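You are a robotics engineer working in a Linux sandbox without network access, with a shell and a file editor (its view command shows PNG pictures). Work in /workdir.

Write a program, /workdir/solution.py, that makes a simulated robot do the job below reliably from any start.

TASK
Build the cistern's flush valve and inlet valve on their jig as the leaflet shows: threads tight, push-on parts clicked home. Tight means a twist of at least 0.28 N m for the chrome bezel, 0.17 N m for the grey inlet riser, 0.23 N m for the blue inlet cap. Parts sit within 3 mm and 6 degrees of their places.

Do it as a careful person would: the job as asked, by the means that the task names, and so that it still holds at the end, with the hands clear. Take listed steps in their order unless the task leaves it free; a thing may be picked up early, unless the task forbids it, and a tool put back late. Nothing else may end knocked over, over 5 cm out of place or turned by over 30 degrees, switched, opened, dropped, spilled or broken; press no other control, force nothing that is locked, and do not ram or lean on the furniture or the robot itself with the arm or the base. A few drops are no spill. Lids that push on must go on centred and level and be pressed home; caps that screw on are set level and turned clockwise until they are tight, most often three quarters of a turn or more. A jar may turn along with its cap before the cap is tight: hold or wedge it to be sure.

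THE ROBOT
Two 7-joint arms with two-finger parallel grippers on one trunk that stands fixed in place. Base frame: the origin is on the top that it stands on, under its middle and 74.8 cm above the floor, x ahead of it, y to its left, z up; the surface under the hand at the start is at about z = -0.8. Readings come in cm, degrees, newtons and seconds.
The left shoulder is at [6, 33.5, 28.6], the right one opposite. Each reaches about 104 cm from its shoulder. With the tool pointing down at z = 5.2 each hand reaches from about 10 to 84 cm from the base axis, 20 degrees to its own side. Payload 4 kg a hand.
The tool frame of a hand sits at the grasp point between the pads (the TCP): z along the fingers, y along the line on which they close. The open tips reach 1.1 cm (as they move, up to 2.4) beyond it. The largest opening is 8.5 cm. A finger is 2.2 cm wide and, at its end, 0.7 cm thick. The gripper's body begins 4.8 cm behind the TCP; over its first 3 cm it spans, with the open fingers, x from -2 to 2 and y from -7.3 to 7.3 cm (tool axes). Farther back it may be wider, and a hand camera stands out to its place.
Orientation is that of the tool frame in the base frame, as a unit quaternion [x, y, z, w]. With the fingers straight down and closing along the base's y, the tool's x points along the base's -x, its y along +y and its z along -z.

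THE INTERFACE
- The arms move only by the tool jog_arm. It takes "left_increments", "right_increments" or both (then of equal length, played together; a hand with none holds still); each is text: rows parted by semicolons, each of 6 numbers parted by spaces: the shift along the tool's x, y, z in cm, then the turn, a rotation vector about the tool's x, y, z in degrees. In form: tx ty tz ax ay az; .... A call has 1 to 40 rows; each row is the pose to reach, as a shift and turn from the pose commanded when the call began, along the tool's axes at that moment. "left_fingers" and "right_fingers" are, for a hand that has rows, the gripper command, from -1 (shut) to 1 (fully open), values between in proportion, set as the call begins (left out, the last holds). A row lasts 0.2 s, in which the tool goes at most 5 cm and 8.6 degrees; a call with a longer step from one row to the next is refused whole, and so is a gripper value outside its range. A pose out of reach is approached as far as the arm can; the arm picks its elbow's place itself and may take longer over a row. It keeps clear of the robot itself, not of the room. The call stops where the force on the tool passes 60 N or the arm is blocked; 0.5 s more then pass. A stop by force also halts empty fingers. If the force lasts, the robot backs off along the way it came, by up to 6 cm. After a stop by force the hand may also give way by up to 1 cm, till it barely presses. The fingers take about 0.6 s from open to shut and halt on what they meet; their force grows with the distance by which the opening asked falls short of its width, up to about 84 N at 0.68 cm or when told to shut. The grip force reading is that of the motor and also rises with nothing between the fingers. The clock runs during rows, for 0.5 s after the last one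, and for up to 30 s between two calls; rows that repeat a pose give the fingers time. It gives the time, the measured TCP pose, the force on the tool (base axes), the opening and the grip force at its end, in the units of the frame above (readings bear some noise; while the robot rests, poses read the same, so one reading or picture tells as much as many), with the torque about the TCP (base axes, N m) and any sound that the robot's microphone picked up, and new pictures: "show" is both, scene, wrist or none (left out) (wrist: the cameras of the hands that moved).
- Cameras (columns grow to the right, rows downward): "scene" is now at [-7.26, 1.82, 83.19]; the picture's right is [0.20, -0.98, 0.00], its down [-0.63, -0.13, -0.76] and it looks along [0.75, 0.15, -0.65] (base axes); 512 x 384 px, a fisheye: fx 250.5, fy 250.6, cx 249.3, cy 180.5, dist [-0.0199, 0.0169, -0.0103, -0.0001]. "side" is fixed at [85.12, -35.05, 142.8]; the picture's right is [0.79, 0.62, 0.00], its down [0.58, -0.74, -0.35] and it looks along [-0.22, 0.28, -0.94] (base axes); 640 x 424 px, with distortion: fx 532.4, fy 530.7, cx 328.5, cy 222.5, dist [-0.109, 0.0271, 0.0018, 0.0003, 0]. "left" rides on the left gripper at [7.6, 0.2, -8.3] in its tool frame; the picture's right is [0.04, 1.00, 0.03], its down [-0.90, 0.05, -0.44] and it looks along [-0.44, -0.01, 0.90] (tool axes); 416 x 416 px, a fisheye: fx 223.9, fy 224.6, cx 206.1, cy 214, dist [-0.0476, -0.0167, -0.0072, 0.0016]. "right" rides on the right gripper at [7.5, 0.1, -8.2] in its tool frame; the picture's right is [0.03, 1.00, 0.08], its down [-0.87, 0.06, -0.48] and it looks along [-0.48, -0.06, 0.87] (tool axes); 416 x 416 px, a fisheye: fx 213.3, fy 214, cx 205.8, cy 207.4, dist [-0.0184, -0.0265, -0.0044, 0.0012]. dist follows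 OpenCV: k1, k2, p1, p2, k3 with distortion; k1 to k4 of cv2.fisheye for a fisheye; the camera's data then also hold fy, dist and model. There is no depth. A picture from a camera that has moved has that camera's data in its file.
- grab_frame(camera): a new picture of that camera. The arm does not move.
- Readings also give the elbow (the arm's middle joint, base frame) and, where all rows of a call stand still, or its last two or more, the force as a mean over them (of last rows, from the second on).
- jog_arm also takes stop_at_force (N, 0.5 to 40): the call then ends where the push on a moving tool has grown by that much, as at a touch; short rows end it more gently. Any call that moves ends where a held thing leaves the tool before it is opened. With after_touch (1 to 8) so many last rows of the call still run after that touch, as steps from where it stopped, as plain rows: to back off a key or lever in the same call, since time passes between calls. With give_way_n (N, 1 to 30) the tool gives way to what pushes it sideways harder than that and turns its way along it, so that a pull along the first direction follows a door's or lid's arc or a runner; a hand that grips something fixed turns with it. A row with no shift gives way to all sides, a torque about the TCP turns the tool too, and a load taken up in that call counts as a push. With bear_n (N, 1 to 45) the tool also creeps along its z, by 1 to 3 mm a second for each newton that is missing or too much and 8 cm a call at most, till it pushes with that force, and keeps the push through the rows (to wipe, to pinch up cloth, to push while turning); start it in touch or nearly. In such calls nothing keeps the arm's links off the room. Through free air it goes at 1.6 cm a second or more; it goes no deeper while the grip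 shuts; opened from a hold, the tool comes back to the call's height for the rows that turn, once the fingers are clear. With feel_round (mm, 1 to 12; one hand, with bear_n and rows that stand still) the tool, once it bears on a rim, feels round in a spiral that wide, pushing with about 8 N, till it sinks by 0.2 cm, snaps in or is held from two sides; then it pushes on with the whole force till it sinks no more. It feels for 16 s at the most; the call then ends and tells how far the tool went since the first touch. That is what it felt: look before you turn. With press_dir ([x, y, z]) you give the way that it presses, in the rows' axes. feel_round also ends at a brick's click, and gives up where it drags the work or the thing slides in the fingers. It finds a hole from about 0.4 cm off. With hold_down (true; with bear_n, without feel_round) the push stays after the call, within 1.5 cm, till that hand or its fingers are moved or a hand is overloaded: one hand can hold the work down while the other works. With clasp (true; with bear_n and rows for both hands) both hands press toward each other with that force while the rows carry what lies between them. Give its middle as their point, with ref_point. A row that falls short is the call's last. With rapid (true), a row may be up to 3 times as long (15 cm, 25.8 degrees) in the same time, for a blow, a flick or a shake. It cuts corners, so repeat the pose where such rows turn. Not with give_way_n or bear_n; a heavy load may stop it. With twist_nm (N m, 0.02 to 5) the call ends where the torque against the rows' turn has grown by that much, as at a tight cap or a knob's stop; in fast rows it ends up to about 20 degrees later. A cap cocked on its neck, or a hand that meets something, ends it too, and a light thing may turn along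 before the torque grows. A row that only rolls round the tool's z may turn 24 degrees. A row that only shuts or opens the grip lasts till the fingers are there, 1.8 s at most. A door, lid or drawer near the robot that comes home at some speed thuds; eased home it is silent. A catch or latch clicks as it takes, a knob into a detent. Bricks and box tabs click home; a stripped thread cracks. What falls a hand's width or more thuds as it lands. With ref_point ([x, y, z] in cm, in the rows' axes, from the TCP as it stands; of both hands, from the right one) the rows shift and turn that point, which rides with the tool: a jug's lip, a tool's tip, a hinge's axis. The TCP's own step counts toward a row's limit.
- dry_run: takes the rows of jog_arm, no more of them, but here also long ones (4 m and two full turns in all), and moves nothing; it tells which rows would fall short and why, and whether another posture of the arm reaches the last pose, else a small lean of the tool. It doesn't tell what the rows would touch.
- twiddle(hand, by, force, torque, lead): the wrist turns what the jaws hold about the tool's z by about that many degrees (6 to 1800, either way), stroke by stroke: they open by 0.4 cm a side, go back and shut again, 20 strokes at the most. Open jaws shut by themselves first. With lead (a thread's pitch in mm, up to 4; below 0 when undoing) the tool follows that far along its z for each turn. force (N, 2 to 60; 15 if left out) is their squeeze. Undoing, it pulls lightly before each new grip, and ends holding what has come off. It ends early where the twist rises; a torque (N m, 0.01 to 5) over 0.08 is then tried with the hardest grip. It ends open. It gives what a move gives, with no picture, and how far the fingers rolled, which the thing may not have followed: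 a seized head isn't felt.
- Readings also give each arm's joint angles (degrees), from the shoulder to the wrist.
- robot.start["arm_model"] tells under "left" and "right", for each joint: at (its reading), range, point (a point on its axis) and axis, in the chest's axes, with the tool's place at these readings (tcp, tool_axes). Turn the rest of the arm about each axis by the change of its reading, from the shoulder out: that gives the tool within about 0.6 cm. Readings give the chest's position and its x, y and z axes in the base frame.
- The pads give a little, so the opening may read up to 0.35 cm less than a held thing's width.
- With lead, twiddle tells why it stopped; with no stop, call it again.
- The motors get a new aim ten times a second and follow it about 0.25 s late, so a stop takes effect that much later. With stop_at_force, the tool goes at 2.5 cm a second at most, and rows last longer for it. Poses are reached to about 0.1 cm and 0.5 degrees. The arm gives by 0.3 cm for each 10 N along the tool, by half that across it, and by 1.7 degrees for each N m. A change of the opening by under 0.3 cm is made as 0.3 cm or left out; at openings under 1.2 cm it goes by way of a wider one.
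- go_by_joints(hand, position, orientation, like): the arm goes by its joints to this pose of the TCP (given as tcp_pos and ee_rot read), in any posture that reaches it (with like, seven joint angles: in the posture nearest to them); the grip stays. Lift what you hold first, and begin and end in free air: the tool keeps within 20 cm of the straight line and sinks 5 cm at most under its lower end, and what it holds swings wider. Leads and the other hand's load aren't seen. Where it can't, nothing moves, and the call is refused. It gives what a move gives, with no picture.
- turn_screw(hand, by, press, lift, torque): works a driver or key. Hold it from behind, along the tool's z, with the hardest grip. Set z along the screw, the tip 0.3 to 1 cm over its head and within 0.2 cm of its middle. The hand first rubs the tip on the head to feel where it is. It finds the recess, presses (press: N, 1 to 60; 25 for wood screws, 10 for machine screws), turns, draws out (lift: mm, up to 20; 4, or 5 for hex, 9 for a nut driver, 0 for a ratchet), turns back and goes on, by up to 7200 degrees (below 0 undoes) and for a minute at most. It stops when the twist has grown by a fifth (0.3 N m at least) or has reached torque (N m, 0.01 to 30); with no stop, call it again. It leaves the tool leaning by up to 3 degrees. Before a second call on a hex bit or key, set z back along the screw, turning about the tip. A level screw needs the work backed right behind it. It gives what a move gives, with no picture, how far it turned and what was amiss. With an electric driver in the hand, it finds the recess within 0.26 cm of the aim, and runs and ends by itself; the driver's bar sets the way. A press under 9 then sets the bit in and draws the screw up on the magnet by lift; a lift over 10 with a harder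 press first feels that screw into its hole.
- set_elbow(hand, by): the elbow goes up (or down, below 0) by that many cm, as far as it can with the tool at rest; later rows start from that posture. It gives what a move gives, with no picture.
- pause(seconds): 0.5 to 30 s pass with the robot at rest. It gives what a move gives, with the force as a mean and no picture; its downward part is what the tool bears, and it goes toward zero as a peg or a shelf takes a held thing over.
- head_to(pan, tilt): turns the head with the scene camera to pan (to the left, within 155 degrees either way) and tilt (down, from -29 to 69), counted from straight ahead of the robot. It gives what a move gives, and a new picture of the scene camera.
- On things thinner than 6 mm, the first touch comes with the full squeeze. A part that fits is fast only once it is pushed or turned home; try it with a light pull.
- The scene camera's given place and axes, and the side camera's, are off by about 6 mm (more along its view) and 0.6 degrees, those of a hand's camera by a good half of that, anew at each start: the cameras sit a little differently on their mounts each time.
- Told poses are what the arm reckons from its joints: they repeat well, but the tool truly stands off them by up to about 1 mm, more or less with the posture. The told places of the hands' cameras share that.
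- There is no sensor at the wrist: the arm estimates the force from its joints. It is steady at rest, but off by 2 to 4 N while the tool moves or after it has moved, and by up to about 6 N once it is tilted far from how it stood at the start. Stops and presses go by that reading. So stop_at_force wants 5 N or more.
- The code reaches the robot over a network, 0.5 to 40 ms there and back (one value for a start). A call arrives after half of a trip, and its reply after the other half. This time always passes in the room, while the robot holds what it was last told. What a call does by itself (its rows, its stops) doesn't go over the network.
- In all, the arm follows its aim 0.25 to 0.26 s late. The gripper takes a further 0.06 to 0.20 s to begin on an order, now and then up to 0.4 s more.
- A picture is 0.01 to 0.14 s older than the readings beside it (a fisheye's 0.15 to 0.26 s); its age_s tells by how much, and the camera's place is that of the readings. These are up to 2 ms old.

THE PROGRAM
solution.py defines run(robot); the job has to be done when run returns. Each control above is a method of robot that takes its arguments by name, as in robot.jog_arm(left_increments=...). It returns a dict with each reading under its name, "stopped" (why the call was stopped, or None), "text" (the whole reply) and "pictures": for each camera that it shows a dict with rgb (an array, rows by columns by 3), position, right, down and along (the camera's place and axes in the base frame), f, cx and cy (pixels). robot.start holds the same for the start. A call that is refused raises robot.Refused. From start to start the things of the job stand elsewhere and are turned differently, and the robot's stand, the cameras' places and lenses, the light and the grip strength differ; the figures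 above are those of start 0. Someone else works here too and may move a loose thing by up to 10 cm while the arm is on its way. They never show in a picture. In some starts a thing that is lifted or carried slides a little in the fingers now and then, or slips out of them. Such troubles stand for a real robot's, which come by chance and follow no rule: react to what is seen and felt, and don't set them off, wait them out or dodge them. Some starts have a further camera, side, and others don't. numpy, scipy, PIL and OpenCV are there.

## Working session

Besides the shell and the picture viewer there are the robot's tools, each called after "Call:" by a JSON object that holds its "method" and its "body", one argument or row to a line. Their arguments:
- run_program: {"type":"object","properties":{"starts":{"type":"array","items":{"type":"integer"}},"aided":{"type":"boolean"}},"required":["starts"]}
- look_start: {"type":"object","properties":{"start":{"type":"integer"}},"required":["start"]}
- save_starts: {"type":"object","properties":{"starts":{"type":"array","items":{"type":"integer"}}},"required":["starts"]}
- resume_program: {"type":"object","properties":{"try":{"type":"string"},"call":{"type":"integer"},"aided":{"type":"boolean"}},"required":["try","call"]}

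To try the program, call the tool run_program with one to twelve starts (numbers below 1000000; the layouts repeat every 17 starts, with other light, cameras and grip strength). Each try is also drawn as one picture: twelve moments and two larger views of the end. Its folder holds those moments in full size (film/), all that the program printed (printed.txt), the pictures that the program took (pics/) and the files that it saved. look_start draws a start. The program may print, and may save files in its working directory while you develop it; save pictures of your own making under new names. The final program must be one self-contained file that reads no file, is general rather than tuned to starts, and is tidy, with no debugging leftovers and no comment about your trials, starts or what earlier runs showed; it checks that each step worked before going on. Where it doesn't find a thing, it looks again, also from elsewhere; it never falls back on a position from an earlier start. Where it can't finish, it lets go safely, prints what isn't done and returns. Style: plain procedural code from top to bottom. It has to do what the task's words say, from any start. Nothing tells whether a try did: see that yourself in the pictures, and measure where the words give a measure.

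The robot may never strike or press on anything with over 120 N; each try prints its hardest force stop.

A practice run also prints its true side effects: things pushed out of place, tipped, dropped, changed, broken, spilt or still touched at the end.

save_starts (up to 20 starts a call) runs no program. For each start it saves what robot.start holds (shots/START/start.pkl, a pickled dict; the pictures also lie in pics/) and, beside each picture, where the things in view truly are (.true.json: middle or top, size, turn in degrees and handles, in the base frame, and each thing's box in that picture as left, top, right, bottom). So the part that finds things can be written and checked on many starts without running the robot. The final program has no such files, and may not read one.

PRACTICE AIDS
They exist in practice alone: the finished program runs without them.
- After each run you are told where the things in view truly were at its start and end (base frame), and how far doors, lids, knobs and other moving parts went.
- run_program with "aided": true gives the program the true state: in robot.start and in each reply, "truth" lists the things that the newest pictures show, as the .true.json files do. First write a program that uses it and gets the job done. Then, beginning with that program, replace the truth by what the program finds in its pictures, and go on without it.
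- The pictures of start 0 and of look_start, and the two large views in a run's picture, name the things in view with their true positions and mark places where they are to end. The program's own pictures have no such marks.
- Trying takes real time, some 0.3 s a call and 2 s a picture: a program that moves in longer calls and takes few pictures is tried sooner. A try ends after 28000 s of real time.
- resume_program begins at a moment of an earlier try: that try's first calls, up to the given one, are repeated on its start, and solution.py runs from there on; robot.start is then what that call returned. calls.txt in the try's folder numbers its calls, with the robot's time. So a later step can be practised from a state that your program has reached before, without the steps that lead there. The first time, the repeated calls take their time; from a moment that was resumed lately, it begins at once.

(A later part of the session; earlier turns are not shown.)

```bash
cd /workdir/dev; cat p4_room.py p5_parts.py
```

```text
# ---------------------------------------------------------------- the bench and what is fixed on it

def plane_grid(middle, half, cell, height):
    steps = np.arange(-half, half + cell / 2, cell, dtype=np.float32)
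    x, y = np.meshgrid(middle[0] + steps, middle[1] + steps)
    return np.dstack([x, y, np.full_like(x, height)])


def plane_map(views, images, grid):
    """The mean at each point of what the views' images hold there."""
    total, count = 0.0, 0.01
    for view, image in zip(views, images):
        pixels = project(view, grid)
        seen = sample(view["free"], pixels)
        total, count = total + seen * sample(image, pixels), count + seen
    return total / count


def peaks(score, apart, count):
    """Rows and columns of the highest local maxima."""
    rows, columns = np.nonzero((score == ndimage.maximum_filter(score, 2 * apart + 1)) & (score > 0))
    best = np.argsort(-score[rows, columns])[:count]
    return list(zip(rows[best], columns[best]))


def tint(log):
    """Brightness, red over green and green over blue."""
    return log @ np.array([[1 / 3, 1, 0], [1 / 3, -1, 1], [1 / 3, 0, -1]], np.float32)


def measure_wood(views):
    """The bench's colour as one camera sees it."""
    grid = plane_grid((38, 0), 24, 1.0, world["bench"])
    colours = [sample(view["log"], project(view, grid))[in_sight(view, grid, ())] for view in views]
    return np.median(np.vstack(colours), axis=0)


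def bare_wood(view):
    off = tint(blur(view["log"], 0.8) - world["wood"][view["hand"]])
    return view["free"] * (np.hypot(off[..., 1], off[..., 2]) < 0.16) * (np.abs(off[..., 0]) < 0.4)


def find_jig(views):
    """The dark plate with the two bosses: its pose and how well it matches."""
    grid = plane_grid((45, 0), 50, 0.5, world["bench"] + 0.8)
    darkness = [np.clip((world["wood"][v["hand"]][0] - v["log"][..., 0]) / 0.6, 0, 1) for v in views]
    dark = plane_map(views, darkness, grid)
    patch, yaws, scores = plane_grid((0, 0), 14, 0.5, 0), np.arange(0, 180, 7.5), []
    for yaw in yaws:
        beyond = (np.abs(patch @ about("z", yaw))[..., :2] - JIG["boxes"][0][4:]).max(axis=2)
        inside, rim = beyond < -0.3, (beyond > 0) & (beyond < 2.5)
        scores.append(cv2.filter2D(dark, -1, inside / inside.sum() - rim / rim.sum()))
    scores, poses = np.array(scores), []
    for (row, column), flip in itertools.product(peaks(scores.max(axis=0), 12, 3), (0, 180)):
        yaw = yaws[np.argmax(scores[:, row, column])] + flip
        pose = (grid[row, column] - 0.8 * UP, about("z", yaw), world["scale"])
        poses.append(fit(views, JIG, pose, (1, 1, 0.5, 0, 0, 5, 0.03), reaches=(5, 4, 3, 3)))
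    return max(poses, key=lambda pose: boss_match(views, pose))


def boss_match(views, pose):
    """How well the jig's outline matches, each view being allowed its own small shift."""
    near = sorted(views, key=lambda v: -len(seen_edges(v, JIG, pose)[0]))[:3]
    return np.mean([edge_score([v], JIG, fit([v], JIG, pose, (0.4, 0.4, 0.4, 0, 0, 1, 0))) for v in near])


def find_leaflet(views, jig):
    """The sheet that leans behind the jig: where paper lies within its border and wood without."""
    def border(inset):
        points = [(x, inset, 0) for x in np.linspace(-19, 19, 8)]
        return points + [(side * (21 - inset), y, 0) for side in (-1, 1) for y in (2, 6, 10, 14)]

    points = np.array(border(1.0) + border(-1.0)) @ about("x", 60).T
    origins = jig[0] + np.array(list(itertools.product(range(-18, 19), range(11, 28), [0.2]))) @ jig[1].T
    paper = [np.clip((world["wood"][v["hand"]] - v["log"]) @ np.float32([1, 0, -1]) / 0.3, 0, 1) for v in views]
    best_score, best = -np.inf, None
    for yaw, size in itertools.product(range(-15, 16, 3), (0.92, 0.98, 1.04, 1.1)):
        axes = jig[1] @ about("z", yaw)
        found = plane_map(views, paper, origins[:, None] + size * points @ axes.T)
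        scores = found[:, :16].mean(axis=1) - found[:, 16:].mean(axis=1)
        if scores.max() > best_score:
            best_score, best = scores.max(), (origins[np.argmax(scores)], axes @ about("x", 60), size)
    return fit(views, SHEET, best, (1, 1, 0.1, 1, 1, 2, 0.03), reaches=(5, 4, 3, 2))


def find_rack(views, jig, side):
    """The rack that is screwed down beside the jig on this side."""
    guess = (jig[0] + jig[1] @ [25.0 * side, 10.5, 0], jig[1], jig[2])
    return fit(views, RACK, guess, (0.3, 0.3, 0, 0, 0, 0.5, 0))


def solids_of(body, pose):
    solids = [drum(from_body(pose, [x, y, low]), from_body(pose, [x, y, high]), outer * pose[2])
              for x, y, low, high, _, outer in body["rings"]]
    for x, y, low, high, half_x, half_y in body["boxes"]:
        half = np.array([half_x, half_y, (high - low) / 2]) * pose[2]
        solids.append(block(from_body(pose, [x, y, (low + high) / 2]), pose[1], half))
    return solids


def map_room(views, jig):
    """Notes all that stays where it is. The jig stands square in the middle of the bench."""
    sheet, racks = find_leaflet(views, jig), [find_rack(views, jig, side) for side in (-1, 1)]
    world.update(jig=jig, racks=racks, scale=jig[2])
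    world["screens"] = [(JIG, jig), (SHEET, sheet)] + [(RACK, rack) for rack in racks]
    solids = [solid for body, pose in world["screens"] for solid in solids_of(body, pose)]
    solids += [block(pose[0], pose[1], np.array([half, 1.1, 0.5]) * pose[2])
               for pose, half in zip([jig] + racks, (11.4, 8.7, 8.7))]
    stand = (sheet[0], about("z", bearing(sheet[1][:, 0])), sheet[2])
    solids += [block(from_body(stand, [0, 20 - half, 0]), stand[1], np.array([21, half, high]) * sheet[2])
               for half, high in ((8, 6), (5, 16), (2.5, 26))]
    solids += [block(jig[0] + jig[1] @ middle, jig[1], half) for middle, half in
               (([0, 52, 0], [99, 10, 200]), ([75, 0, 0], [10, 99, 200]), ([-80, 0, 0], [10, 99, 30]))]
    world["fixtures"] = solids


def grain_on_bench(view, grid, cell):
    """The wood's grain laid on the bench plane, and where it is usable."""
    grey, wood = view["log"].mean(axis=2), view["wood"]
    rays = grid - view["eye"].astype(np.float32)
    distance = np.linalg.norm(rays, axis=2)
    spread = 0.4 * cell * view["focal"][0] / np.median(distance)
    if spread > 0.6:
        grey = blur(grey * wood, spread) / (blur(wood, spread) + 1e-6)
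    pixels = project(view, grid)
    usable = (sample(wood, pixels) > 0.99).astype(np.float32)
    grey = sample(grey, pixels) * usable
    fine, coarse = (blur(grey, s) / (blur(usable, s) + 1e-6) for s in (1.0, 3.0))
    sharp = distance ** 2 / -rays[..., 2] / view["focal"][0] < 3 * cell
    return fine - coarse, cv2.erode(usable, np.ones((3, 3), np.uint8)) * sharp


def pad_offset(view):
    """How far from their true place the open fingers seem to be, along the camera's axes."""
    view = dict(view, free=np.ones_like(view["free"]))
    poses = [(view["tcp"] + view["tool"] @ [x, 0, z], view["tool"][:, [1, 2, 0]], 1.0)
             for x in (-0.1, 0, 0.1) for z in (-0.3, -0.15, 0, 0.15)]
    pose = max(poses, key=lambda pose: edge_score([view], PADS, pose))
    pose = fit([view], PADS, pose, (0.2, 0.2, 0.2, 0, 0, 0, 0), reaches=(4, 3, 2, 2))
    return (pose[0] - view["tcp"]) @ view["told_axes"]


def calibrate(views, middle):
    """The error of one camera's mount, and the bench's height.

    They are those at which the views agree on the wood's grain and show the fingers where they are.
    """
    expected = np.r_[np.zeros(6), world["bench"]]
    doubt = np.array([0.3, 0.3, 0.4, 0.35, 0.35, 0.35, 1.0])
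    guess = expected.copy()
    for view in views:
        view["wood"] = cv2.erode(bare_wood(view), np.ones((7, 7), np.uint8))
    for step, cell in enumerate([0.8] * 6 + [0.4] * 6 + [0.2] * 9 + [0.1] * 4):
        grid = plane_grid(middle, min(30, 200 * cell), cell, guess[6])
        for view in views:
            mount(view, guess)
        if step in (16, 19, 22):
            expected[:3], doubt[:3] = guess[:3] - np.median([pad_offset(v) for v in views], axis=0), 0.003
        prior = np.diag(doubt ** -2)
        grain, weight = np.array([grain_on_bench(view, grid, cell) for view in views]).swapaxes(0, 1)
        weight *= weight.sum(axis=0) >= 2
        mean = (grain * weight).sum(axis=0) / (weight.sum(axis=0) + 1e-6)
        noise = 1.5 * np.median(np.abs(grain - mean)[weight > 0])
        weight /= 1 + ((grain - mean) / (2.5 * noise)) ** 2
        share = weight / (weight.sum(axis=0) + 1e-6)
        mean = (grain * share).sum(axis=0)
        rise_y, rise_x = np.gradient(mean, cell)
        slopes = np.zeros(grain.shape + (7,), np.float32)
        for view, slope in zip(views, slopes):
            rays = grid - view["eye"]
            pull = np.dstack([rise_x, rise_y, -(rise_x * rays[..., 0] + rise_y * rays[..., 1]) / rays[..., 2]])
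            slope[:] = np.dstack([-pull @ view["axes"], -np.radians(np.cross(rays, pull) @ view["axes"]), pull[..., 2]])
        slopes -= (slopes * share[..., None]).sum(axis=0)
        used = weight > 0
        weighted = slopes[used].T * (weight[used] / (12 * noise ** 2)).astype(float)
        guess -= 1.3 * np.linalg.solve(weighted @ slopes[used] + prior,
                                       weighted @ (grain - mean)[used] + prior @ (guess - expected))
    for view in views:
        mount(view, guess)
    return guess[:6], guess[6]


def overview(hand, turn=0):
    """Pictures of the whole bench from high above."""
    side, views = (1 if hand == "left" else -1), []
    for x, y, heading, lean in ((32, 20, 70, 25), (50, 10, 0, 35), (50, 0, -70, 30), (26, 10, -150, 20)):
        travel(hand, np.array([x, side * y, 34.0]), tool_axes(side * (heading + turn), lean))
        views.append(look(hand))
    return views


def close_ups(hand, spot, sides, nearest):
    """Pictures of a spot from those sides that the hand can get to, as near as there is room."""
    outward, views = bearing(spot - world["arms"][hand]["shoulder"]), []
    for heading, wished in sides:
        for lean, farther in itertools.product((wished, 0, 35, 50), (0, 3, 6, 10, 14)):
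            axes = tool_axes(outward + heading, lean)
            position = spot - (nearest + farther) * axes[:, 2]
            posture = inverse(hand, position, axes)
            if posture is not None and arm_gaps(hand, posture, obstacles(hand)).min() > 1.2:
                try:
                    travel(hand, position, axes)
                except Trouble:
                    continue
                views.append(look(hand))
                break
    return views


def survey():
    """Looks the bench over, calibrates both hand cameras on it and maps it. Returns the pictures."""
    world["fixtures"] = [block([60, 0, 0], np.eye(3), [42, 70, 29.5])]
    for hand in HANDS:
        glide(hand, np.r_[pose_of(hand)[0][:2], 40.0])
    views = {hand: overview(hand) for hand in HANDS}
    world["wood"] = {hand: measure_wood(views[hand]) for hand in HANDS}
    jig = find_jig(views["left"] + views["right"])
    map_room(views["left"] + views["right"], jig)
    world["fixtures"] += [block([45, 0, 0], np.eye(3), [60, 70, 10.5])]
    world["fixtures"] += [block(rack[0], rack[1], [6, 2, 16]) for rack in world["racks"]]
    heights = []
    for hand in reversed(HANDS):
        views[hand] += close_ups(hand, jig[0], ((-135, 20), (-45, 0), (45, 20), (135, 0)), 14)
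        for end in (-45, 45):
            spot = jig[0] + jig[1] @ [end, -5, 0]
            if spot[0] > 20:
                views[hand] += close_ups(hand, spot, [(0, 35)], 26)
        world["mounts"][hand], height = calibrate(views[hand], jig[0])
        heights.append(height)
    world["bench"] = np.mean(heights)
    views = views["left"] + views["right"]
    jig = fit(views, JIG, (np.r_[jig[0][:2], world["bench"]], jig[1], jig[2]),
              (0.5, 0.5, 0, 0, 0, 2, 0.02), reaches=(6, 4, 3, 2, 1.5, 1.5))
    if edge_score(views, JIG, jig) < 0.3:
        raise Trouble("the jig was not found")
    map_room(views, jig)
    return views


# ---------------------------------------------------------------- finding the parts

# Ranges of log brightness, red over green and green over blue, in light that shows the bench as WOOD.
WOOD = np.array([5.07, 0.16, 0.35])
TINTS = {
    "gasket": [(0, 4.1), (-0.05, 0.3), (-0.05, 0.7)],
    "seat": [(4.4, 5.1), (-0.05, 0.1), (-0.05, 0.12)],
    "seal": [(4.1, 4.9), (0.7, 2), (-0.2, 0.8)],
    "tube": [(4.8, 6), (0, 0.13), (0, 0.26)],
    "float": [(3.6, 5), (-1, -0.2), (-1, -0.2)],
    "tower": [(4.8, 6), (0, 0.13), (0, 0.26)],
    "bezel": [(4.4, 6), (-0.05, 0.13), (-0.05, 0.26)],
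    "ring": [(4.1, 5.4), (-2, -0.25), (-0.1, 0.3)],
    "button": [(4, 5.3), (-1, -0.2), (0.3, 2)],
    "riser": [(4.3, 5), (0, 0.12), (0, 0.18)],
    "cup": [(0, 4.3), (-0.05, 0.2), (-0.05, 0.35)],
    "filter": [(4.4, 5.3), (0.03, 0.25), (0.6, 3)],
    "diaphragm": [(4, 5), (0.42, 0.85), (0.35, 3)],
    "cap": [(3.8, 5), (-1, -0.2), (-1, -0.25)],
}

# How far the axis is from upright when a part lies on its side; the limp gasket never does.
LYING = {"seat": 69, "seal": 90, "tube": 95, "float": 90, "tower": 90, "bezel": 80, "ring": 90, "button": 90,
         "riser": 92, "cup": 90, "filter": 78, "diaphragm": 90, "cap": 90}
STEMMED = ("tube", "button", "riser", "filter")

# From close by, a cap on its head shows all the edges of an upright one; the bezel's reflections fake edges.
UPSIDE_DOWN_ODDS = {"cap": 1.05, "bezel": 0.75}

# The most distinct parts are sought first, so that later ones are not mistaken for them.
SEARCH_ORDER = ("seal", "ring", "float", "cap", "button", "cup", "seat", "tube", "tower", "riser", "diaphragm",
                "filter", "gasket", "bezel")


def score_of(part):
    return part["score"]


def either_way_up(name):
    return len(RINGS[name]) == 1


def flesh(name, axis):
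    """Points spread through the thick sections of the part with this axis, counted from its foot."""
    rings, k = shape(name)[shape(name)[:, 3] > 0.8], np.arange(36)
    low, high, inner, outer = rings[k % len(rings)].T
    radius, along = 0.35 * inner + 0.65 * outer, low + (high - low) * (0.1 + 0.8 * (k * 0.29 % 1))
    return np.c_[radius * np.cos(2.4 * k), radius * np.sin(2.4 * k), along] @ swing(UP, axis).T


def waist(name):
    """The height of the middle of the part's bulk."""
    low, high, _, outer = shape(name).T
    return np.average((low + high) / 2, weights=(high - low) * outer ** 2)


def middle_of(name, part):
    return part["foot"] + waist(name) * part["axis"]


def likeness(view, name):
    """For each pixel, from 0 to 1, how much it has the part's colour rather than the bench's."""
    wood = tint(world["wood"][view["hand"]])
    colour = tint(blur(view["log"], 0.6))
    unlike_wood = 1 - np.exp(-(((colour - wood) / np.float32([0.7, 0.12, 0.15])) ** 2).sum(axis=2))
    # What tinges the bench may be the light, which tinges the part too, or the wood itself.
    casts = np.float32((wood - WOOD) * [[1, 0.5, 0.6], [1, 0.1, 0.1]])
    low, high = np.float32(TINTS[name]).T
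    excess = colour - np.clip(colour, low + casts.min(axis=0), high + casts.max(axis=0))
    return unlike_wood * np.exp(-((excess / np.float32([0.2, 0.08, 0.1])) ** 2).sum(axis=2))


def stands_over(body, pose, spots):
    return np.all(np.abs(to_body(pose, spots))[..., :2] < body["boxes"][0][4:], axis=-1)


def resting(name, spots, axis):
    """The foot of a part that rests with its middle over these spots: on the bench, the jig's plate or a rack."""
    rings = shape(name)
    lowest = (rings[:, :2] * axis[2] - rings[:, 3:] * np.hypot(axis[0], axis[1])).min()
    on_rack = RACK["boxes"][0][3] * world["scale"]
    if axis[2] > 0.99 and name in STEMMED:
        on_rack -= rings[0, 1]
    ground = JIG["boxes"][0][3] * world["scale"] * stands_over(JIG, world["jig"], spots)
    ground = ground + on_rack * sum(stands_over(RACK, rack, spots) for rack in world["racks"])
    feet = spots - waist(name) * axis
    feet[..., 2] = world["bench"] + ground - lowest
    return feet


def within_bench(spots):
    """How far the spots lie within the bench's edges."""
    origin, axes, _ = world["jig"]
    return (BENCH - np.abs((spots - origin) @ axes)[..., :2]).min(axis=-1)


def on_open_bench(spots):
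    """Which spots are on the bench and under neither the leaflet nor the robot."""
    sheet = world["screens"][1][1]
    from_sheet = (spots - sheet[0]) @ about("z", bearing(sheet[1][:, 0])) / sheet[2]
    free = (within_bench(spots) > 0) & ((np.abs(from_sheet[..., 0]) > 21) | (from_sheet[..., 1] < 0))
    for hand in HANDS:
        free &= np.abs(spots - world["arms"][hand]["shoulder"])[..., :2].max(axis=-1) > 6
    return free & (np.hypot(spots[..., 0], spots[..., 1]) > 6)


def screens_for(name):
    return world["screens"] + [(body_of(n), pose_from(part)) for n, part in world["parts"].items() if n != name]


def best_views(views, point, screens, count):
    clear = [view for view in views if in_sight(view, point[None], screens)[0]]
    return sorted(clear, key=lambda view: np.linalg.norm(view["eye"] - point))[:count]


def rim_map(views, grid, cell, radius):
    """For each point of a level grid, how clearly the views show a circle of this radius round it."""
    total, count = 0.0, 0.5
    for view in views:
        pixels = project(view, grid)
        flat = blur(sample(view["log"], pixels), 0.7)
        dx, dy = cv2.Sobel(flat, cv2.CV_32F, 1, 0) / 8, cv2.Sobel(flat, cv2.CV_32F, 0, 1) / 8
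        xx, yy, xy = (np.einsum("ijk,ijk->ij", a, b) for a, b in ((dx, dx), (dy, dy), (dx, dy)))
        seen = sample(view["free"], pixels)
        total, count = total + seen / (xx + yy + 0.035 ** 2) * np.array([xx - yy, 2 * xy]), count + seen
    x, y, _ = np.moveaxis(plane_grid((0, 0), cell * (radius // cell + 3), cell, 0), 2, 0)
    ring = np.exp(-((np.hypot(x, y) - radius) / cell) ** 2)
    ring /= ring.sum() * (x * x + y * y + 1e-6)
    return sum(cv2.filter2D(field / count, -1, ring * way) for field, way in zip(total, (x * x - y * y, 2 * x * y)))


def standing_places(name, views, images, middle, half, axis):
    """Places with the axis straight up or down at which the part's widest rim shows."""
    rings = shape(name)
    radius, along = max((r, z * axis[2]) for low, high, _, r in rings for z in (low, high))
    if name in ("tube", "riser") and axis[2] > 0:
        radius, along = rings[-1, 3], length(name)
    feet = resting(name, plane_grid(middle, half, 0.25, 0), axis).astype(np.float32)
    rims = feet + np.float32(along * UP)
    colour = blur(plane_map(views, images, rims[::2, ::2]), 1.4 * radius)
    score = rim_map(views, rims, 0.25, radius) * np.minimum(0.05 + cv2.resize(colour, rims.shape[1::-1]), 0.25)
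    return [{"foot": feet[peak].astype(float), "axis": axis} for peak in peaks(score * on_open_bench(feet), 4, 12)]


def lying_places(name, views, images, middle, half, screens):
    """Places on its side, round the patches of its colour, at which the part's outline shows."""
    tilt, radius, found = np.radians(LYING[name]), shape(name)[:, 3].max(), []
    axes = [level(yaw) * np.sin(tilt) + UP * np.cos(tilt) for yaw in range(0, 180 if either_way_up(name) else 360, 12)]
    grid = middle_of(name, {"foot": resting(name, plane_grid(middle, half, 0.5, 0), axes[0]), "axis": axes[0]})
    colour = plane_map(views, images, grid)
    patches = (blur(colour, 1.2 * radius) - 0.8 * blur(colour, 4 * radius)) * on_open_bench(grid)
    for peak in peaks(patches, 8, 8):
        near = best_views(views, grid[peak], screens, 3)
        if not near or patches[peak] < 0.3 * patches.max():
            continue
        spots = plane_grid(grid[peak], 0.6 + length(name) / 5, 0.25, 0).reshape(-1, 3)
        for axis in axes:
            feet = resting(name, spots, axis)
            central = {"foot": feet[len(feet) // 2], "axis": axis}
            matches = []
            for view in near:
                points, _, normals = seen_edges(view, body_of(name), pose_from(central), screens, 5.0)
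                matches.append(edge_match(view, project(view, points + (feet - central["foot"])[:, None]), normals))
            scores = np.hstack(matches).sum(axis=1) / (np.hstack(matches).shape[1] + 5)
            best = np.argsort(-scores)[:30]
            scores = scores[best] * plane_map(views, images, feet[best, None] + flesh(name, axis)).mean(axis=1)
            found.append({"foot": feet[best[np.argmax(scores)]], "axis": axis, "score": scores.max()})
    return sorted(found, key=score_of)[-10:]


def settle(name, part, views, screens, spread=0.4):
    """The resting part's place moved onto the edges in the views, with a score from 0 to 1."""
    middle = middle_of(name, part)
    lying = abs(part["axis"][2]) < 0.9
    reach = np.clip(spread * views[0]["focal"][0] / np.linalg.norm(views[0]["eye"] - middle), 2.5, 8)
    pose = fit(views, body_of(name), pose_from(part), (spread, spread, 0.03, 0, 0, 10 * lying, 0), screens,
               pivot=middle, reaches=(reach, 0.8 * reach, 0.5 * reach + 1, 2, 1.5))
    return {"foot": pose[0], "axis": pose[1][:, 2], "score": edge_score(views, body_of(name), pose, screens)}


def colour_share(name, part, views, images):
    return plane_map(views, images, part["foot"] + flesh(name, part["axis"])).mean()


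def overlap(name, part, screens):
    """The share of the part that would be inside something else."""
    points = part["foot"] + flesh(name, part["axis"])
    solids = [solid for body, pose in screens if body != RACK for solid in solids_of(body, pose)]
    return np.mean(gaps(np.c_[points, np.zeros(len(points))], solids).min(axis=0) < 0)


def rate(name, place, views, images, screens):
    """A place settled on the views and scored by outline and colour."""
    near = best_views(views, middle_of(name, place), screens, 8 if name == "tower" else 4)
    if not near or overlap(name, place, screens) > 0.12:
        return dict(place, score=0.0)
    part = settle(name, place, near, screens)
    share = colour_share(name, part, views, images) + 0.15 * (name == "bezel")
    part["score"] *= min(0.15 + 3 * share, 0.7 + 0.4 * share) * max(0.0, 1 - 3 * overlap(name, part, screens))
    part["score"] *= bool(on_open_bench(middle_of(name, part)) and best_views(near, middle_of(name, part), screens, 1))
    return part


def variants(name, part, views):
    """Places nearby for which this one may have been mistaken."""
    foot, axis = part["foot"], part["axis"]
    if abs(axis[2]) > 0.9:
        places = [{"foot": foot + 0.5 * level(way), "axis": axis} for way in (0, 90, 180, 270)]
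        return places + [{"foot": foot + 0.7 * UP, "axis": axis}] * (name in STEMMED and len(views) > 2)
    places = [{"foot": foot + by * axis * [1, 1, 0], "axis": axis} for by in (-1, -0.5, 0.5, 1)]
    return places + [{"foot": foot + (length(name) + by) * axis * [1, 1, 0], "axis": axis * [-1, -1, 1]}
                     for by in (-1, 0, 1)]


def polish(name, part, views, images, screens):
    for _ in range(3):
        best = max((rate(name, place, views, images, screens) for place in variants(name, part, views)), key=score_of)
        if best["score"] < part["score"] + 0.01:
            break
        part = best
    return part


def right_way_round(tower, views):
    """The lying tower with its neck, which has few edges, at that end where the views show less of the bench."""
    shoulder, top, inner, _ = shape("tower")[-1]
    neck = np.array([inner * level(way) + (top - 0.3) * UP for way in range(0, 360, 30)])
    wood = [bare_wood(view) for view in views]
    reverse = dict(tower, foot=tower["foot"] + shoulder * tower["axis"], axis=-tower["axis"])
    return min(tower, reverse, key=lambda p: plane_map(views, wood, p["foot"] + neck @ swing(UP, p["axis"]).T).sum())


def search(name, views, middle, half):
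    """The part's likeliest place within half of middle: standing, lying or upside down. Or None."""
    images, screens, best = [likeness(view, name) for view in views], screens_for(name), {"score": 0.22}
    ways = [(UP, 1.0)] + [(None, 0.95)] * (name in LYING)
    ways += [(-UP, UPSIDE_DOWN_ODDS.get(name, 0.9) - 0.12 * (half > 20))] * (not either_way_up(name))
    for axis, odds in ways:
        if best["score"] > 0.55 and odds < 1:
            continue
        if axis is None:
            places = lying_places(name, views, images, middle, half, screens)
        else:
            places = standing_places(name, views, images, middle, half, axis)
        for part in sorted((rate(name, place, views, images, screens) for place in places), key=score_of)[:-3:-1]:
            if part["score"] > 0.5 * best["score"]:
                part = polish(name, part, views, images, screens)
                best = max(best, dict(part, score=odds * part["score"]), key=score_of)
    if "foot" not in best:
        return None
    return right_way_round(best, views) if name == "tower" and abs(best["axis"][2]) < 0.5 else best
```

```bash
cd /workdir/dev; cat p6_plan.py p7_handle.py
```

```text
# ---------------------------------------------------------------- planning grips

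# The leaflet's steps in their order: each part's boss, and the height of its foot once it is home.
HOMES = {
    "gasket": (FLUSH_X, 3.4), "seat": (FLUSH_X, 1.32), "seal": (FLUSH_X, 5.15), "tube": (FLUSH_X, 4.3),
    "float": (FLUSH_X, 6.2), "tower": (FLUSH_X, 5.15), "bezel": (FLUSH_X, 15.55), "ring": (FLUSH_X, 17.2),
    "button": (FLUSH_X, 14.65), "riser": (INLET_X, 2.05), "cup": (INLET_X, 8.42), "filter": (INLET_X, 13.45),
    "diaphragm": (INLET_X, 16.15), "cap": (INLET_X, 14.15),
}

# The radius at which a part is gripped, the height of the finger tips in a grip along its axis, the height of
# the pads' middle in any other grip, and by how much the opening asked falls short of its width.
# The limp gasket is not squeezed, but taken from within on the backs of the opening fingers.
GRIPS = {
    "gasket": (1.6, 0, 0.4, 0), "seat": (2.9, 3.05, 3.4, 1), "seal": (1.97, 0, 0.4, 0.3),
    "tube": (0.95, 6.0, 5.8, 1), "float": (2.1, 2.3, 2.0, 1), "tower": (2.9, 6.8, 6.8, 1),
    "bezel": (2.7, 0.6, 1.75, 1), "ring": (2.25, 0.7, 1.0, 1), "button": (1.0, 3.4, 3.75, 1),
    "riser": (1.0, 10.5, 9.0, 1), "cup": (2.6, 1.5, 2.2, 1), "filter": (1.0, 1.9, 2.25, 1),
    "diaphragm": (1.0, 0, 0.45, 0.3), "cap": (1.7, 1.0, 1.8, 1),
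}

LIMP = ("gasket", "seal")
RUBBER = LIMP + ("diaphragm",)
FLAT = ("seal", "bezel", "ring", "diaphragm")

# The least gap that the hand keeps from other things: as a rule, and where there is no other way.
ROOM, NO_ROOM = 0.15, -0.05


def home_of(name):
    boss, height = HOMES[name]
    return {"foot": from_body(world["jig"], [boss, 0, height]), "axis": UP}


def loose_parts():
    return [name for name in world["parts"] if name not in world["mounted"]]


def heights_of(name, part):
    """The heights of the part's lowest and highest points."""
    rings, axis = shape(name), part["axis"]
    centres, spread = part["foot"][2] + rings[:, :2] * axis[2], rings[:, 3:] * np.hypot(axis[0], axis[1])
    return (centres - spread).min(), (centres + spread).max()


def in_tool(part, position, axes):
    return {"foot": (part["foot"] - position) @ axes, "axis": part["axis"] @ axes}


def grip_positions(name, part, axes):
    """Where the TCP can grip the part with the tool in these axes, each with the part's width there.

    The pads' lowest corners stay just clear of the ground. A lying part may also be taken shallower or by its stem.
    """
    radius, tips, middle = np.array(GRIPS[name][:3]) * world["scale"]
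    if part["axis"] @ axes[:, 2] < -0.999:
        return [(part["foot"] + (tips + tip_reach(2 * radius)) * part["axis"], 2 * radius)]
    holds, found = [(radius, middle, 9.0)], []
    floor = heights_of(name, part)[0] + (0.0 if name in RUBBER else 0.17)
    if abs(part["axis"][2]) < 0.9:
        _, high, _, stem = shape(name)[0]
        holds += [(stem, 0.4 * high, 9.0)] * (name in ("button", "filter")) + [(radius, middle, 0.3)]
    for radius, along, deepest in holds:
        touch = part["foot"] + along * part["axis"]
        bite = min(deepest, touch[2] - floor - (radius + 1.15) * abs(axes[2, 1]))
        across = min(1.1, bite / ((1 if name == "seal" else 2) * abs(axes[2, 0]) + 1e-6))
        depth = min(1.3, (bite - across * abs(axes[2, 0])) / -axes[2, 2])
        if bite > 0.25:
            offset = [np.sign(axes[2, 0]) * (1.1 - across), 0, depth - tip_reach(2 * radius)]
            found.append((touch + axes @ offset, 2 * radius))
    return found


def stroke(hand, position, axes, rise, load, solids):
    """A straight way down to a pose, with the fingers as far off the load as there is room.

    Its score grows with the room, and falls with lean, awkward joints and likeness to postures that led to trouble.
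    None if it cannot be gone.
    """
    low = inverse(hand, position, axes)
    high = None if low is None else inverse(hand, position + rise * UP, axes)
    if high is None or np.abs(high - low).max() > 20 + 3 * rise:
        return None
    limbs = limb_balls(hand, [low, high])
    limb_gap = min(gaps(limbs, solids).min(), over_bench(limbs)) - 1.0
    if limb_gap < world["room"]:
        return None
    solids = [solid for solid in solids if np.linalg.norm(solid[0] - position) < 32 + np.linalg.norm(solid[2])]
    spots, best = position + np.outer(np.linspace(0, rise, int(rise) + 2), UP), None
    width = load["width"]
    for side in (-0.85,) if load["name"] == "gasket" else (0.9, 0.4):
        balls = placed(np.vstack([hand_balls(width), hand_balls(width + 2 * side)]), spots, axes)
        gap = min(gaps(balls, solids).min(), limb_gap, over_bench(balls[balls[:, 3] > 1]))
        score = min(gap, 0.4) + min(gap, 1.0) + 0.1 * min(gap, 4.0) + 0.6 * side - 3 * axes[2, 2] - (low[6] / 220) ** 4
        score -= 0.5 * np.exp(-(low[5] / 20) ** 2) + 0.5 * np.exp(-(high[3] / 35) ** 2)
        score -= 0.8 * sum(np.abs(high - posture).max() < 25 for posture in world["shunned"])
        if gap >= world["room"] and over_bench(balls) > -0.1 and (best is None or score > best["score"]):
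            best = {"hand": hand, "position": position, "axes": axes, "rise": rise, "width": width + 2 * side,
                    "joints": low, "score": score}
        if gap > 0.7:
            break
    return best


def ways_to_hold(load, tilt):
    """Tool axes all round the vertical that hold the load with its axis so far from upright."""
    now = tool_axes(0) @ load["axis"]
    wanted = level(bearing(now)) * np.sin(np.radians(tilt)) + UP * np.cos(np.radians(tilt))
    return about("z", np.arange(0, 360, 15)) @ swing(now, wanted) @ tool_axes(0)


def entry_height(name):
    """How far above its home the part's foot is level with the top of all that is built on its boss before it."""
    boss, home = HOMES[name]
    earlier = list(HOMES)[:list(HOMES).index(name)]
    tops = [HOMES[n][1] + RINGS[n][-1][1] for n in earlier if HOMES[n][0] == boss]
    return (max(tops + [ring[3] for ring in JIG["rings"] if ring[0] == boss]) - home) * world["scale"]


def plan_mounting(hand, load):
    """The best stroke that takes the load down to its home, or None."""
    name = load["name"]
    foot = home_of(name)["foot"]
    solids = [solid for solid in obstacles(hand, [name]) if np.linalg.norm((solid[0] - foot)[:2]) > 1]
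    strokes = [stroke(hand, foot - axes @ load["foot"], axes, entry_height(name) + 2.0, load, solids)
               for axes in ways_to_hold(load, 0)]
    return max(filter(None, strokes), key=score_of, default=None)


def free_spots(name):
    """The roomiest spots of the bench that both hands reach from above."""
    grid = plane_grid((35, 0), 30, 1.0, world["bench"] + 1.0)
    balls = np.c_[grid.reshape(-1, 3), np.zeros(grid.size // 3)]
    bosses = [from_body(world["jig"], [x, 0, 0]) for x in (FLUSH_X, INLET_X)]
    solids = obstacles("left", [name]) + [drum(boss, boss + UP, 7.0) for boss in bosses]
    room = np.min([gaps(balls + [0, 0, up, 0], solids) for up in (0, 2.5)], axis=(0, 1)).reshape(grid.shape[:2])
    room = np.minimum(room, within_bench(grid) - 5)
    out = np.array([np.linalg.norm((grid - arm["shoulder"])[..., :2], axis=2) for arm in world["arms"].values()])
    score = (np.minimum(room, 9) + 0.1 * room - out.max(axis=0) / 30) * (out.min(axis=0) > 26) * (out.max(axis=0) < 66)
    return [grid[peak].astype(float) for peak in peaks(score * (room > 4), 3, 5)]


def plan_setting_down(hand, load, tilt, spots):
    """The best stroke that sets the load down at this tilt on the first spot that allows it, or None.

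    If the pads stand out below a lying load, it is let go just above the bench.
    """
    name = load["name"]
    solids = obstacles(hand, [name])
    for above, spot in itertools.product([0.0] + [0.7] * (tilt > 45), spots):
        strokes = [stroke(hand, resting(name, spot, axes @ load["axis"]) - axes @ load["foot"] + above * UP,
                          axes, 7.0, load, solids) for axes in ways_to_hold(load, tilt) if axes[2, 2] < -0.25]
        if any(strokes):
            return dict(max(filter(None, strokes), key=score_of), spot=spot)
    return None


def grips(name, leans, rolls=(0,)):
    """The strokes with these leans that grip a loose part, the best first."""
    part, found = world["parts"][name], []
    standing = abs(part["axis"][2]) > 0.9
    headings = range(0, 360, 10) if standing else bearing(part["axis"]) + np.array([0, 180])
    low, high = heights_of(name, part)
    for hand in HANDS:
        solids = obstacles(hand, [name])
        for heading, lean, roll in itertools.product(headings, leans, [0] if standing else rolls):
            axes = turned(roll * part["axis"]) @ tool_axes(heading, lean)
            for rank, (position, width) in enumerate(grip_positions(name, part, axes)):
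                load = dict(in_tool(part, position, axes), name=name, width=width)
                grip = stroke(hand, position, axes, 3.0 + min(high - low, 4.5), load, solids)
                if grip:
                    found.append(dict(grip, load=load, score=grip["score"] - abs(roll) / 30 - 0.7 * rank))
                    break
    return sorted(found, key=score_of, reverse=True)


def plan_direct(name):
    """The best grip from straight above with which the part can go on to its home, or None."""
    if world["parts"][name]["axis"][2] < 0.9:
        return None
    found, plans = grips(name, [0]), []
    for hand in HANDS:
        grip = next((grip for grip in found if grip["hand"] == hand), None)
        mounting = grip and plan_mounting(hand, grip["load"])
        if mounting:
            plans.append(dict(grip, score=grip["score"] + mounting["score"]))
    return max(plans, key=score_of, default=None)


def plan_transfer(name):
    """A grip with which the part can be stood on a free spot, or failing that laid there. Or None."""
    spots = free_spots(name)
    found = name in LIMP and world["parts"][name]["axis"][2] > 0.9 and grips(name, (0, 5, -5))
    found = found or grips(name, (0, 15, 25, 35, 45, 55, 65, -15, -25, -35, -45), (0, -15, 15, -30, 30))
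    # A flat part that is let go aslant tips onto its face.
    for tilt in [0] + [25] * (name in FLAT) + ([LYING[name]] if name in LYING else []):
        plans, tried = [], set()
        for grip in found:
            kind = (grip["hand"],) + tuple(np.round(grip["load"]["axis"], 2))
            if kind not in tried and len(plans) < 4:
                tried.add(kind)
                down = plan_setting_down(grip["hand"], grip["load"], tilt, spots)
                if down:
                    plans.append(dict(grip, tilt=tilt, score=grip["score"] + down["score"]))
        if plans:
            return max(plans, key=score_of)
    return None


def parts_on(name):
    """The loose parts that stand on this one or hang over it."""
    solids = part_solids(name, world["parts"][name]["foot"], world["parts"][name]["axis"])
    drops = -np.outer(np.arange(0, 6, 0.3), UP)
    return [n for n in loose_parts() if n != name and gaps(placed(
        part_balls(n, world["parts"][n]["foot"], world["parts"][n]["axis"]), drops, np.eye(3)), solids).min() < -0.3]


def gets_hemmed_in(name):
    """Whether what is built before this part's turn will keep the hands from it."""
    present = world["parts"]
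    earlier = list(HOMES)[:list(HOMES).index(name)]
    if not any(np.linalg.norm((present[name]["foot"] - home_of(n)["foot"])[:2]) < 14 for n in earlier):
        return False
    world["parts"] = {**present, **{n: home_of(n) for n in earlier}}
    hemmed_in = not grips(name, [0])
    world["parts"] = present
    return hemmed_in


# ---------------------------------------------------------------- picking up and setting down

def held_part(hand):
    load, (position, axes) = world["held"][hand], pose_of(hand)
    return {"foot": position + axes @ load["foot"], "axis": axes @ load["axis"]}


def holding(load, part, axes):
    """The pose nearest to these axes in which the tool has the load at the part's place."""
    axes = swing(axes @ load["axis"], part["axis"]) @ axes
    return part["foot"] - axes @ load["foot"], axes


def creep(hand, height, step=0.15):
    """Goes down to this height in small steps. Returns False as soon as a light touch holds the tool up."""
    while aim_of(hand)[0][2] > height + 0.01:
        reply = shift(hand, -min(step, aim_of(hand)[0][2] - height) * UP)
        if reply["stopped"] or pose_of(hand)[0][2] > aim_of(hand)[0][2] + 0.13:
            return False
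    return True


def back_off(hand, height):
    """Goes straight up to this height. A touch shifts the arm's aim, so it is taken afresh from the readings."""
    shift(hand, (height - aim_of(hand)[0][2]) * UP, step=1.5)
    world["aims"][hand] = None


def draw_back():
    """Takes the hand straight up to where it came down from."""
    if world["retreat"]:
        hand, height = world["retreat"]
        back_off(hand, max(height, pose_of(hand)[0][2]))


def lower(hand, position, axes=None, force=7.0):
    """Goes down to a pose or until something is in the way. Returns by how much it fell short."""
    glide(hand, position, axes, step=1.0, stop_at_force=force)
    return pose_of(hand)[0][2] - position[2]


def sight(name, views):
    """The loose part's place as close views show it, starting from where it is thought to be."""
    images, screens = [likeness(view, name) for view in views], screens_for(name)
    return polish(name, rate(name, world["parts"][name], views, images, screens), views, images, screens)


def sight_load(hand, view, carried=True):
    """Measures in a picture how the load sits in the fingers. Once carried, it may have slid or turned in them.

    The gasket is pulled out of round and centres itself on the fingers.
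    """
    load, (position, axes) = world["held"][hand], pose_of(hand)
    if load["name"] == "gasket":
        load["foot"][:2] = 0.0
        return 1.0
    body, pose = body_of(load["name"]), pose_from(held_part(hand))
    pads = position + (tip_reach(load["width"]) - 0.6) * axes[:, 2]
    best = fit([view], body, pose, (0.1, 0.1, 0.02, 0.2, 0.3, 0.2, 0), frame=axes, pivot=pads)
    best_score = edge_score([view], body, best)
    slides = itertools.product((-0.5, 0, 0.5), (0, 0.5), (-7, 0, 7))
    for x, z, turn in slides if carried and load["name"] not in RUBBER else ():
        guess = (pads + axes @ [x, 0, z] + turned(turn * axes[:, 1]) @ (pose[0] - pads),
                 turned(turn * axes[:, 1]) @ pose[1], pose[2])
        guess = fit([view], body, guess, (0.3, 0.1, 0.3, 0.5, 3, 0.5, 0), frame=axes, pivot=pads,
                    reaches=(6, 4, 3, 2, 1.5))
        score = 0.72 * edge_score([view], body, guess) - 0.002 * angle_between(guess[1][:, 2], pose[1][:, 2])
        if score > best_score:
            best, best_score = guess, score
    load.update(in_tool({"foot": best[0], "axis": best[1][:, 2]}, position, axes))
    load["lost"] = load["name"] in RUBBER and best_score < 0.22
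    return best_score


def grips_load(hand):
    load = world["held"][hand]
    firm = load["name"] in RUBBER or grip_force(hand) > 5.0
    return firm and abs(opening(hand) - load["width"] + 0.1) < 0.4 and not load.get("lost")


def check_grip(hand):
    if not grips_load(hand):
        raise Trouble("the fingers do not hold the %s" % world["held"][hand]["name"])


def pick(grip):
    """Takes a part up, after a look at it from just above."""
    hand, load = grip["hand"], dict(grip["load"])
    name = world["handled"] = load["name"]
    set_fingers(hand, max(grip["width"], 3.5))
    travel(hand, grip["position"] + grip["rise"] * UP, grip["axes"])
    expected, part = world["parts"][name], sight(name, [look(hand)])
    if part["score"] < 0.25:
        raise Trouble("the %s is not where it was" % name)
    world["parts"][name] = part
    if np.linalg.norm(part["foot"] - expected["foot"]) > 1.0 or angle_between(part["axis"], expected["axis"]) > 12:
        raise Trouble("the %s lies otherwise than it seemed" % name)
    position, axes = holding(load, part, grip["axes"])
    glide(hand, position + (grip["rise"] - 2.0) * UP, axes, width=grip["width"], hold=1)
    if lower(hand, position, axes) > 0.2:
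        raise Trouble("something is in the fingers' way at the %s" % name)
    if name in RUBBER and part["axis"] @ axes[:, 2] < -0.999:
        creep(hand, position[2] - 0.9)
        part["foot"][2] = pose_of(hand)[0][2] - tip_reach(opening(hand))
        position[2] = part["foot"][2] + tip_reach(load["width"] - GRIPS[name][3]) - 0.06 * (name == "gasket")
        glide(hand, position, axes)
    set_fingers(hand, load["width"] - GRIPS[name][3])
    world["held"][hand] = dict(load, **in_tool(part, *pose_of(hand)))
    world["held"][hand]["foot"][1] = 0.0
    sight_load(hand, look(hand), carried=False)
    check_grip(hand)
    del world["parts"][name]
    shift(hand, grip["rise"] * UP, step=1.5)
    check_grip(hand)


def release(hand, width, rise):
    """Opens the fingers and goes up. The part is noted where it was let go."""
    name, part = world["held"][hand]["name"], held_part(hand)
    del world["held"][hand]
    world["parts"][name] = part
    set_fingers(hand, width)
    shift(hand, rise * UP, step=1.5)


def set_down(hand, tilt):
    """Puts the load on a free spot of the bench, its axis so far from upright."""
    load = world["held"][hand]
    name = load["name"]
    down = plan_setting_down(hand, load, tilt, free_spots(name))
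    if down is None:
        raise Trouble("there is no place for the %s" % name)
    axis = down["axes"] @ load["axis"]
    place = {"foot": resting(name, down["spot"], axis), "axis": axis}
    travel(hand, down["position"] + down["rise"] * UP, down["axes"])
    glide(hand, down["position"] + 2.0 * UP, down["axes"], step=1.5)
    sight_load(hand, look(hand))
    check_grip(hand)
    if name in LIMP:
        # A limp ring clings to a pad's edge, unless the upright fingers' tips go down past it to the bench.
        load.update(axis=-UP, foot=np.r_[load["foot"][:2], tip_reach(opening(hand)) - 0.1])
    position, axes = holding(load, place, down["axes"])
    glide(hand, position + 0.9 * UP, axes)
    lower(hand, position - 0.1 * UP, axes, 5.0)
    release(hand, down["width"], down["rise"])
    world["parts"][name] = {"foot": resting(name, place["foot"], UP), "axis": UP} if tilt < 45 else place


def hindrances(name):
    """The loose neighbours without which a hand would get at the part."""
    present, here = world["parts"], middle_of(name, world["parts"][name])
    neighbours = sorted(set(loose_parts()) - {name}, key=lambda n: np.linalg.norm(middle_of(n, present[n]) - here))[:4]
    for count in range(1, len(neighbours) + 1):
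        world["parts"] = {n: part for n, part in present.items() if n not in neighbours[:count]}
        free = plan_direct(name) or plan_transfer(name)
        world["parts"] = present
        if free:
            return neighbours[:count][::-1]
    return []


def first_transfer(names):
    return next(filter(None, (plan_transfer(name) for name in names if not parts_on(name))), None)


def put_aside(name):
    """One step toward having the part stand free: moves it to a free spot, or else what is in the way."""
    grip = None
    for room in (ROOM, NO_ROOM):
        world["room"] = room
        grip = grip or first_transfer([name] + parts_on(name)) or first_transfer(hindrances(name))
    world["room"] = ROOM
    if grip is None:
        world["handled"] = (parts_on(name) + [name])[0]
        raise Trouble("no hand can get at the %s" % world["handled"])
    pick(grip)
    set_down(grip["hand"], grip["tilt"])
```

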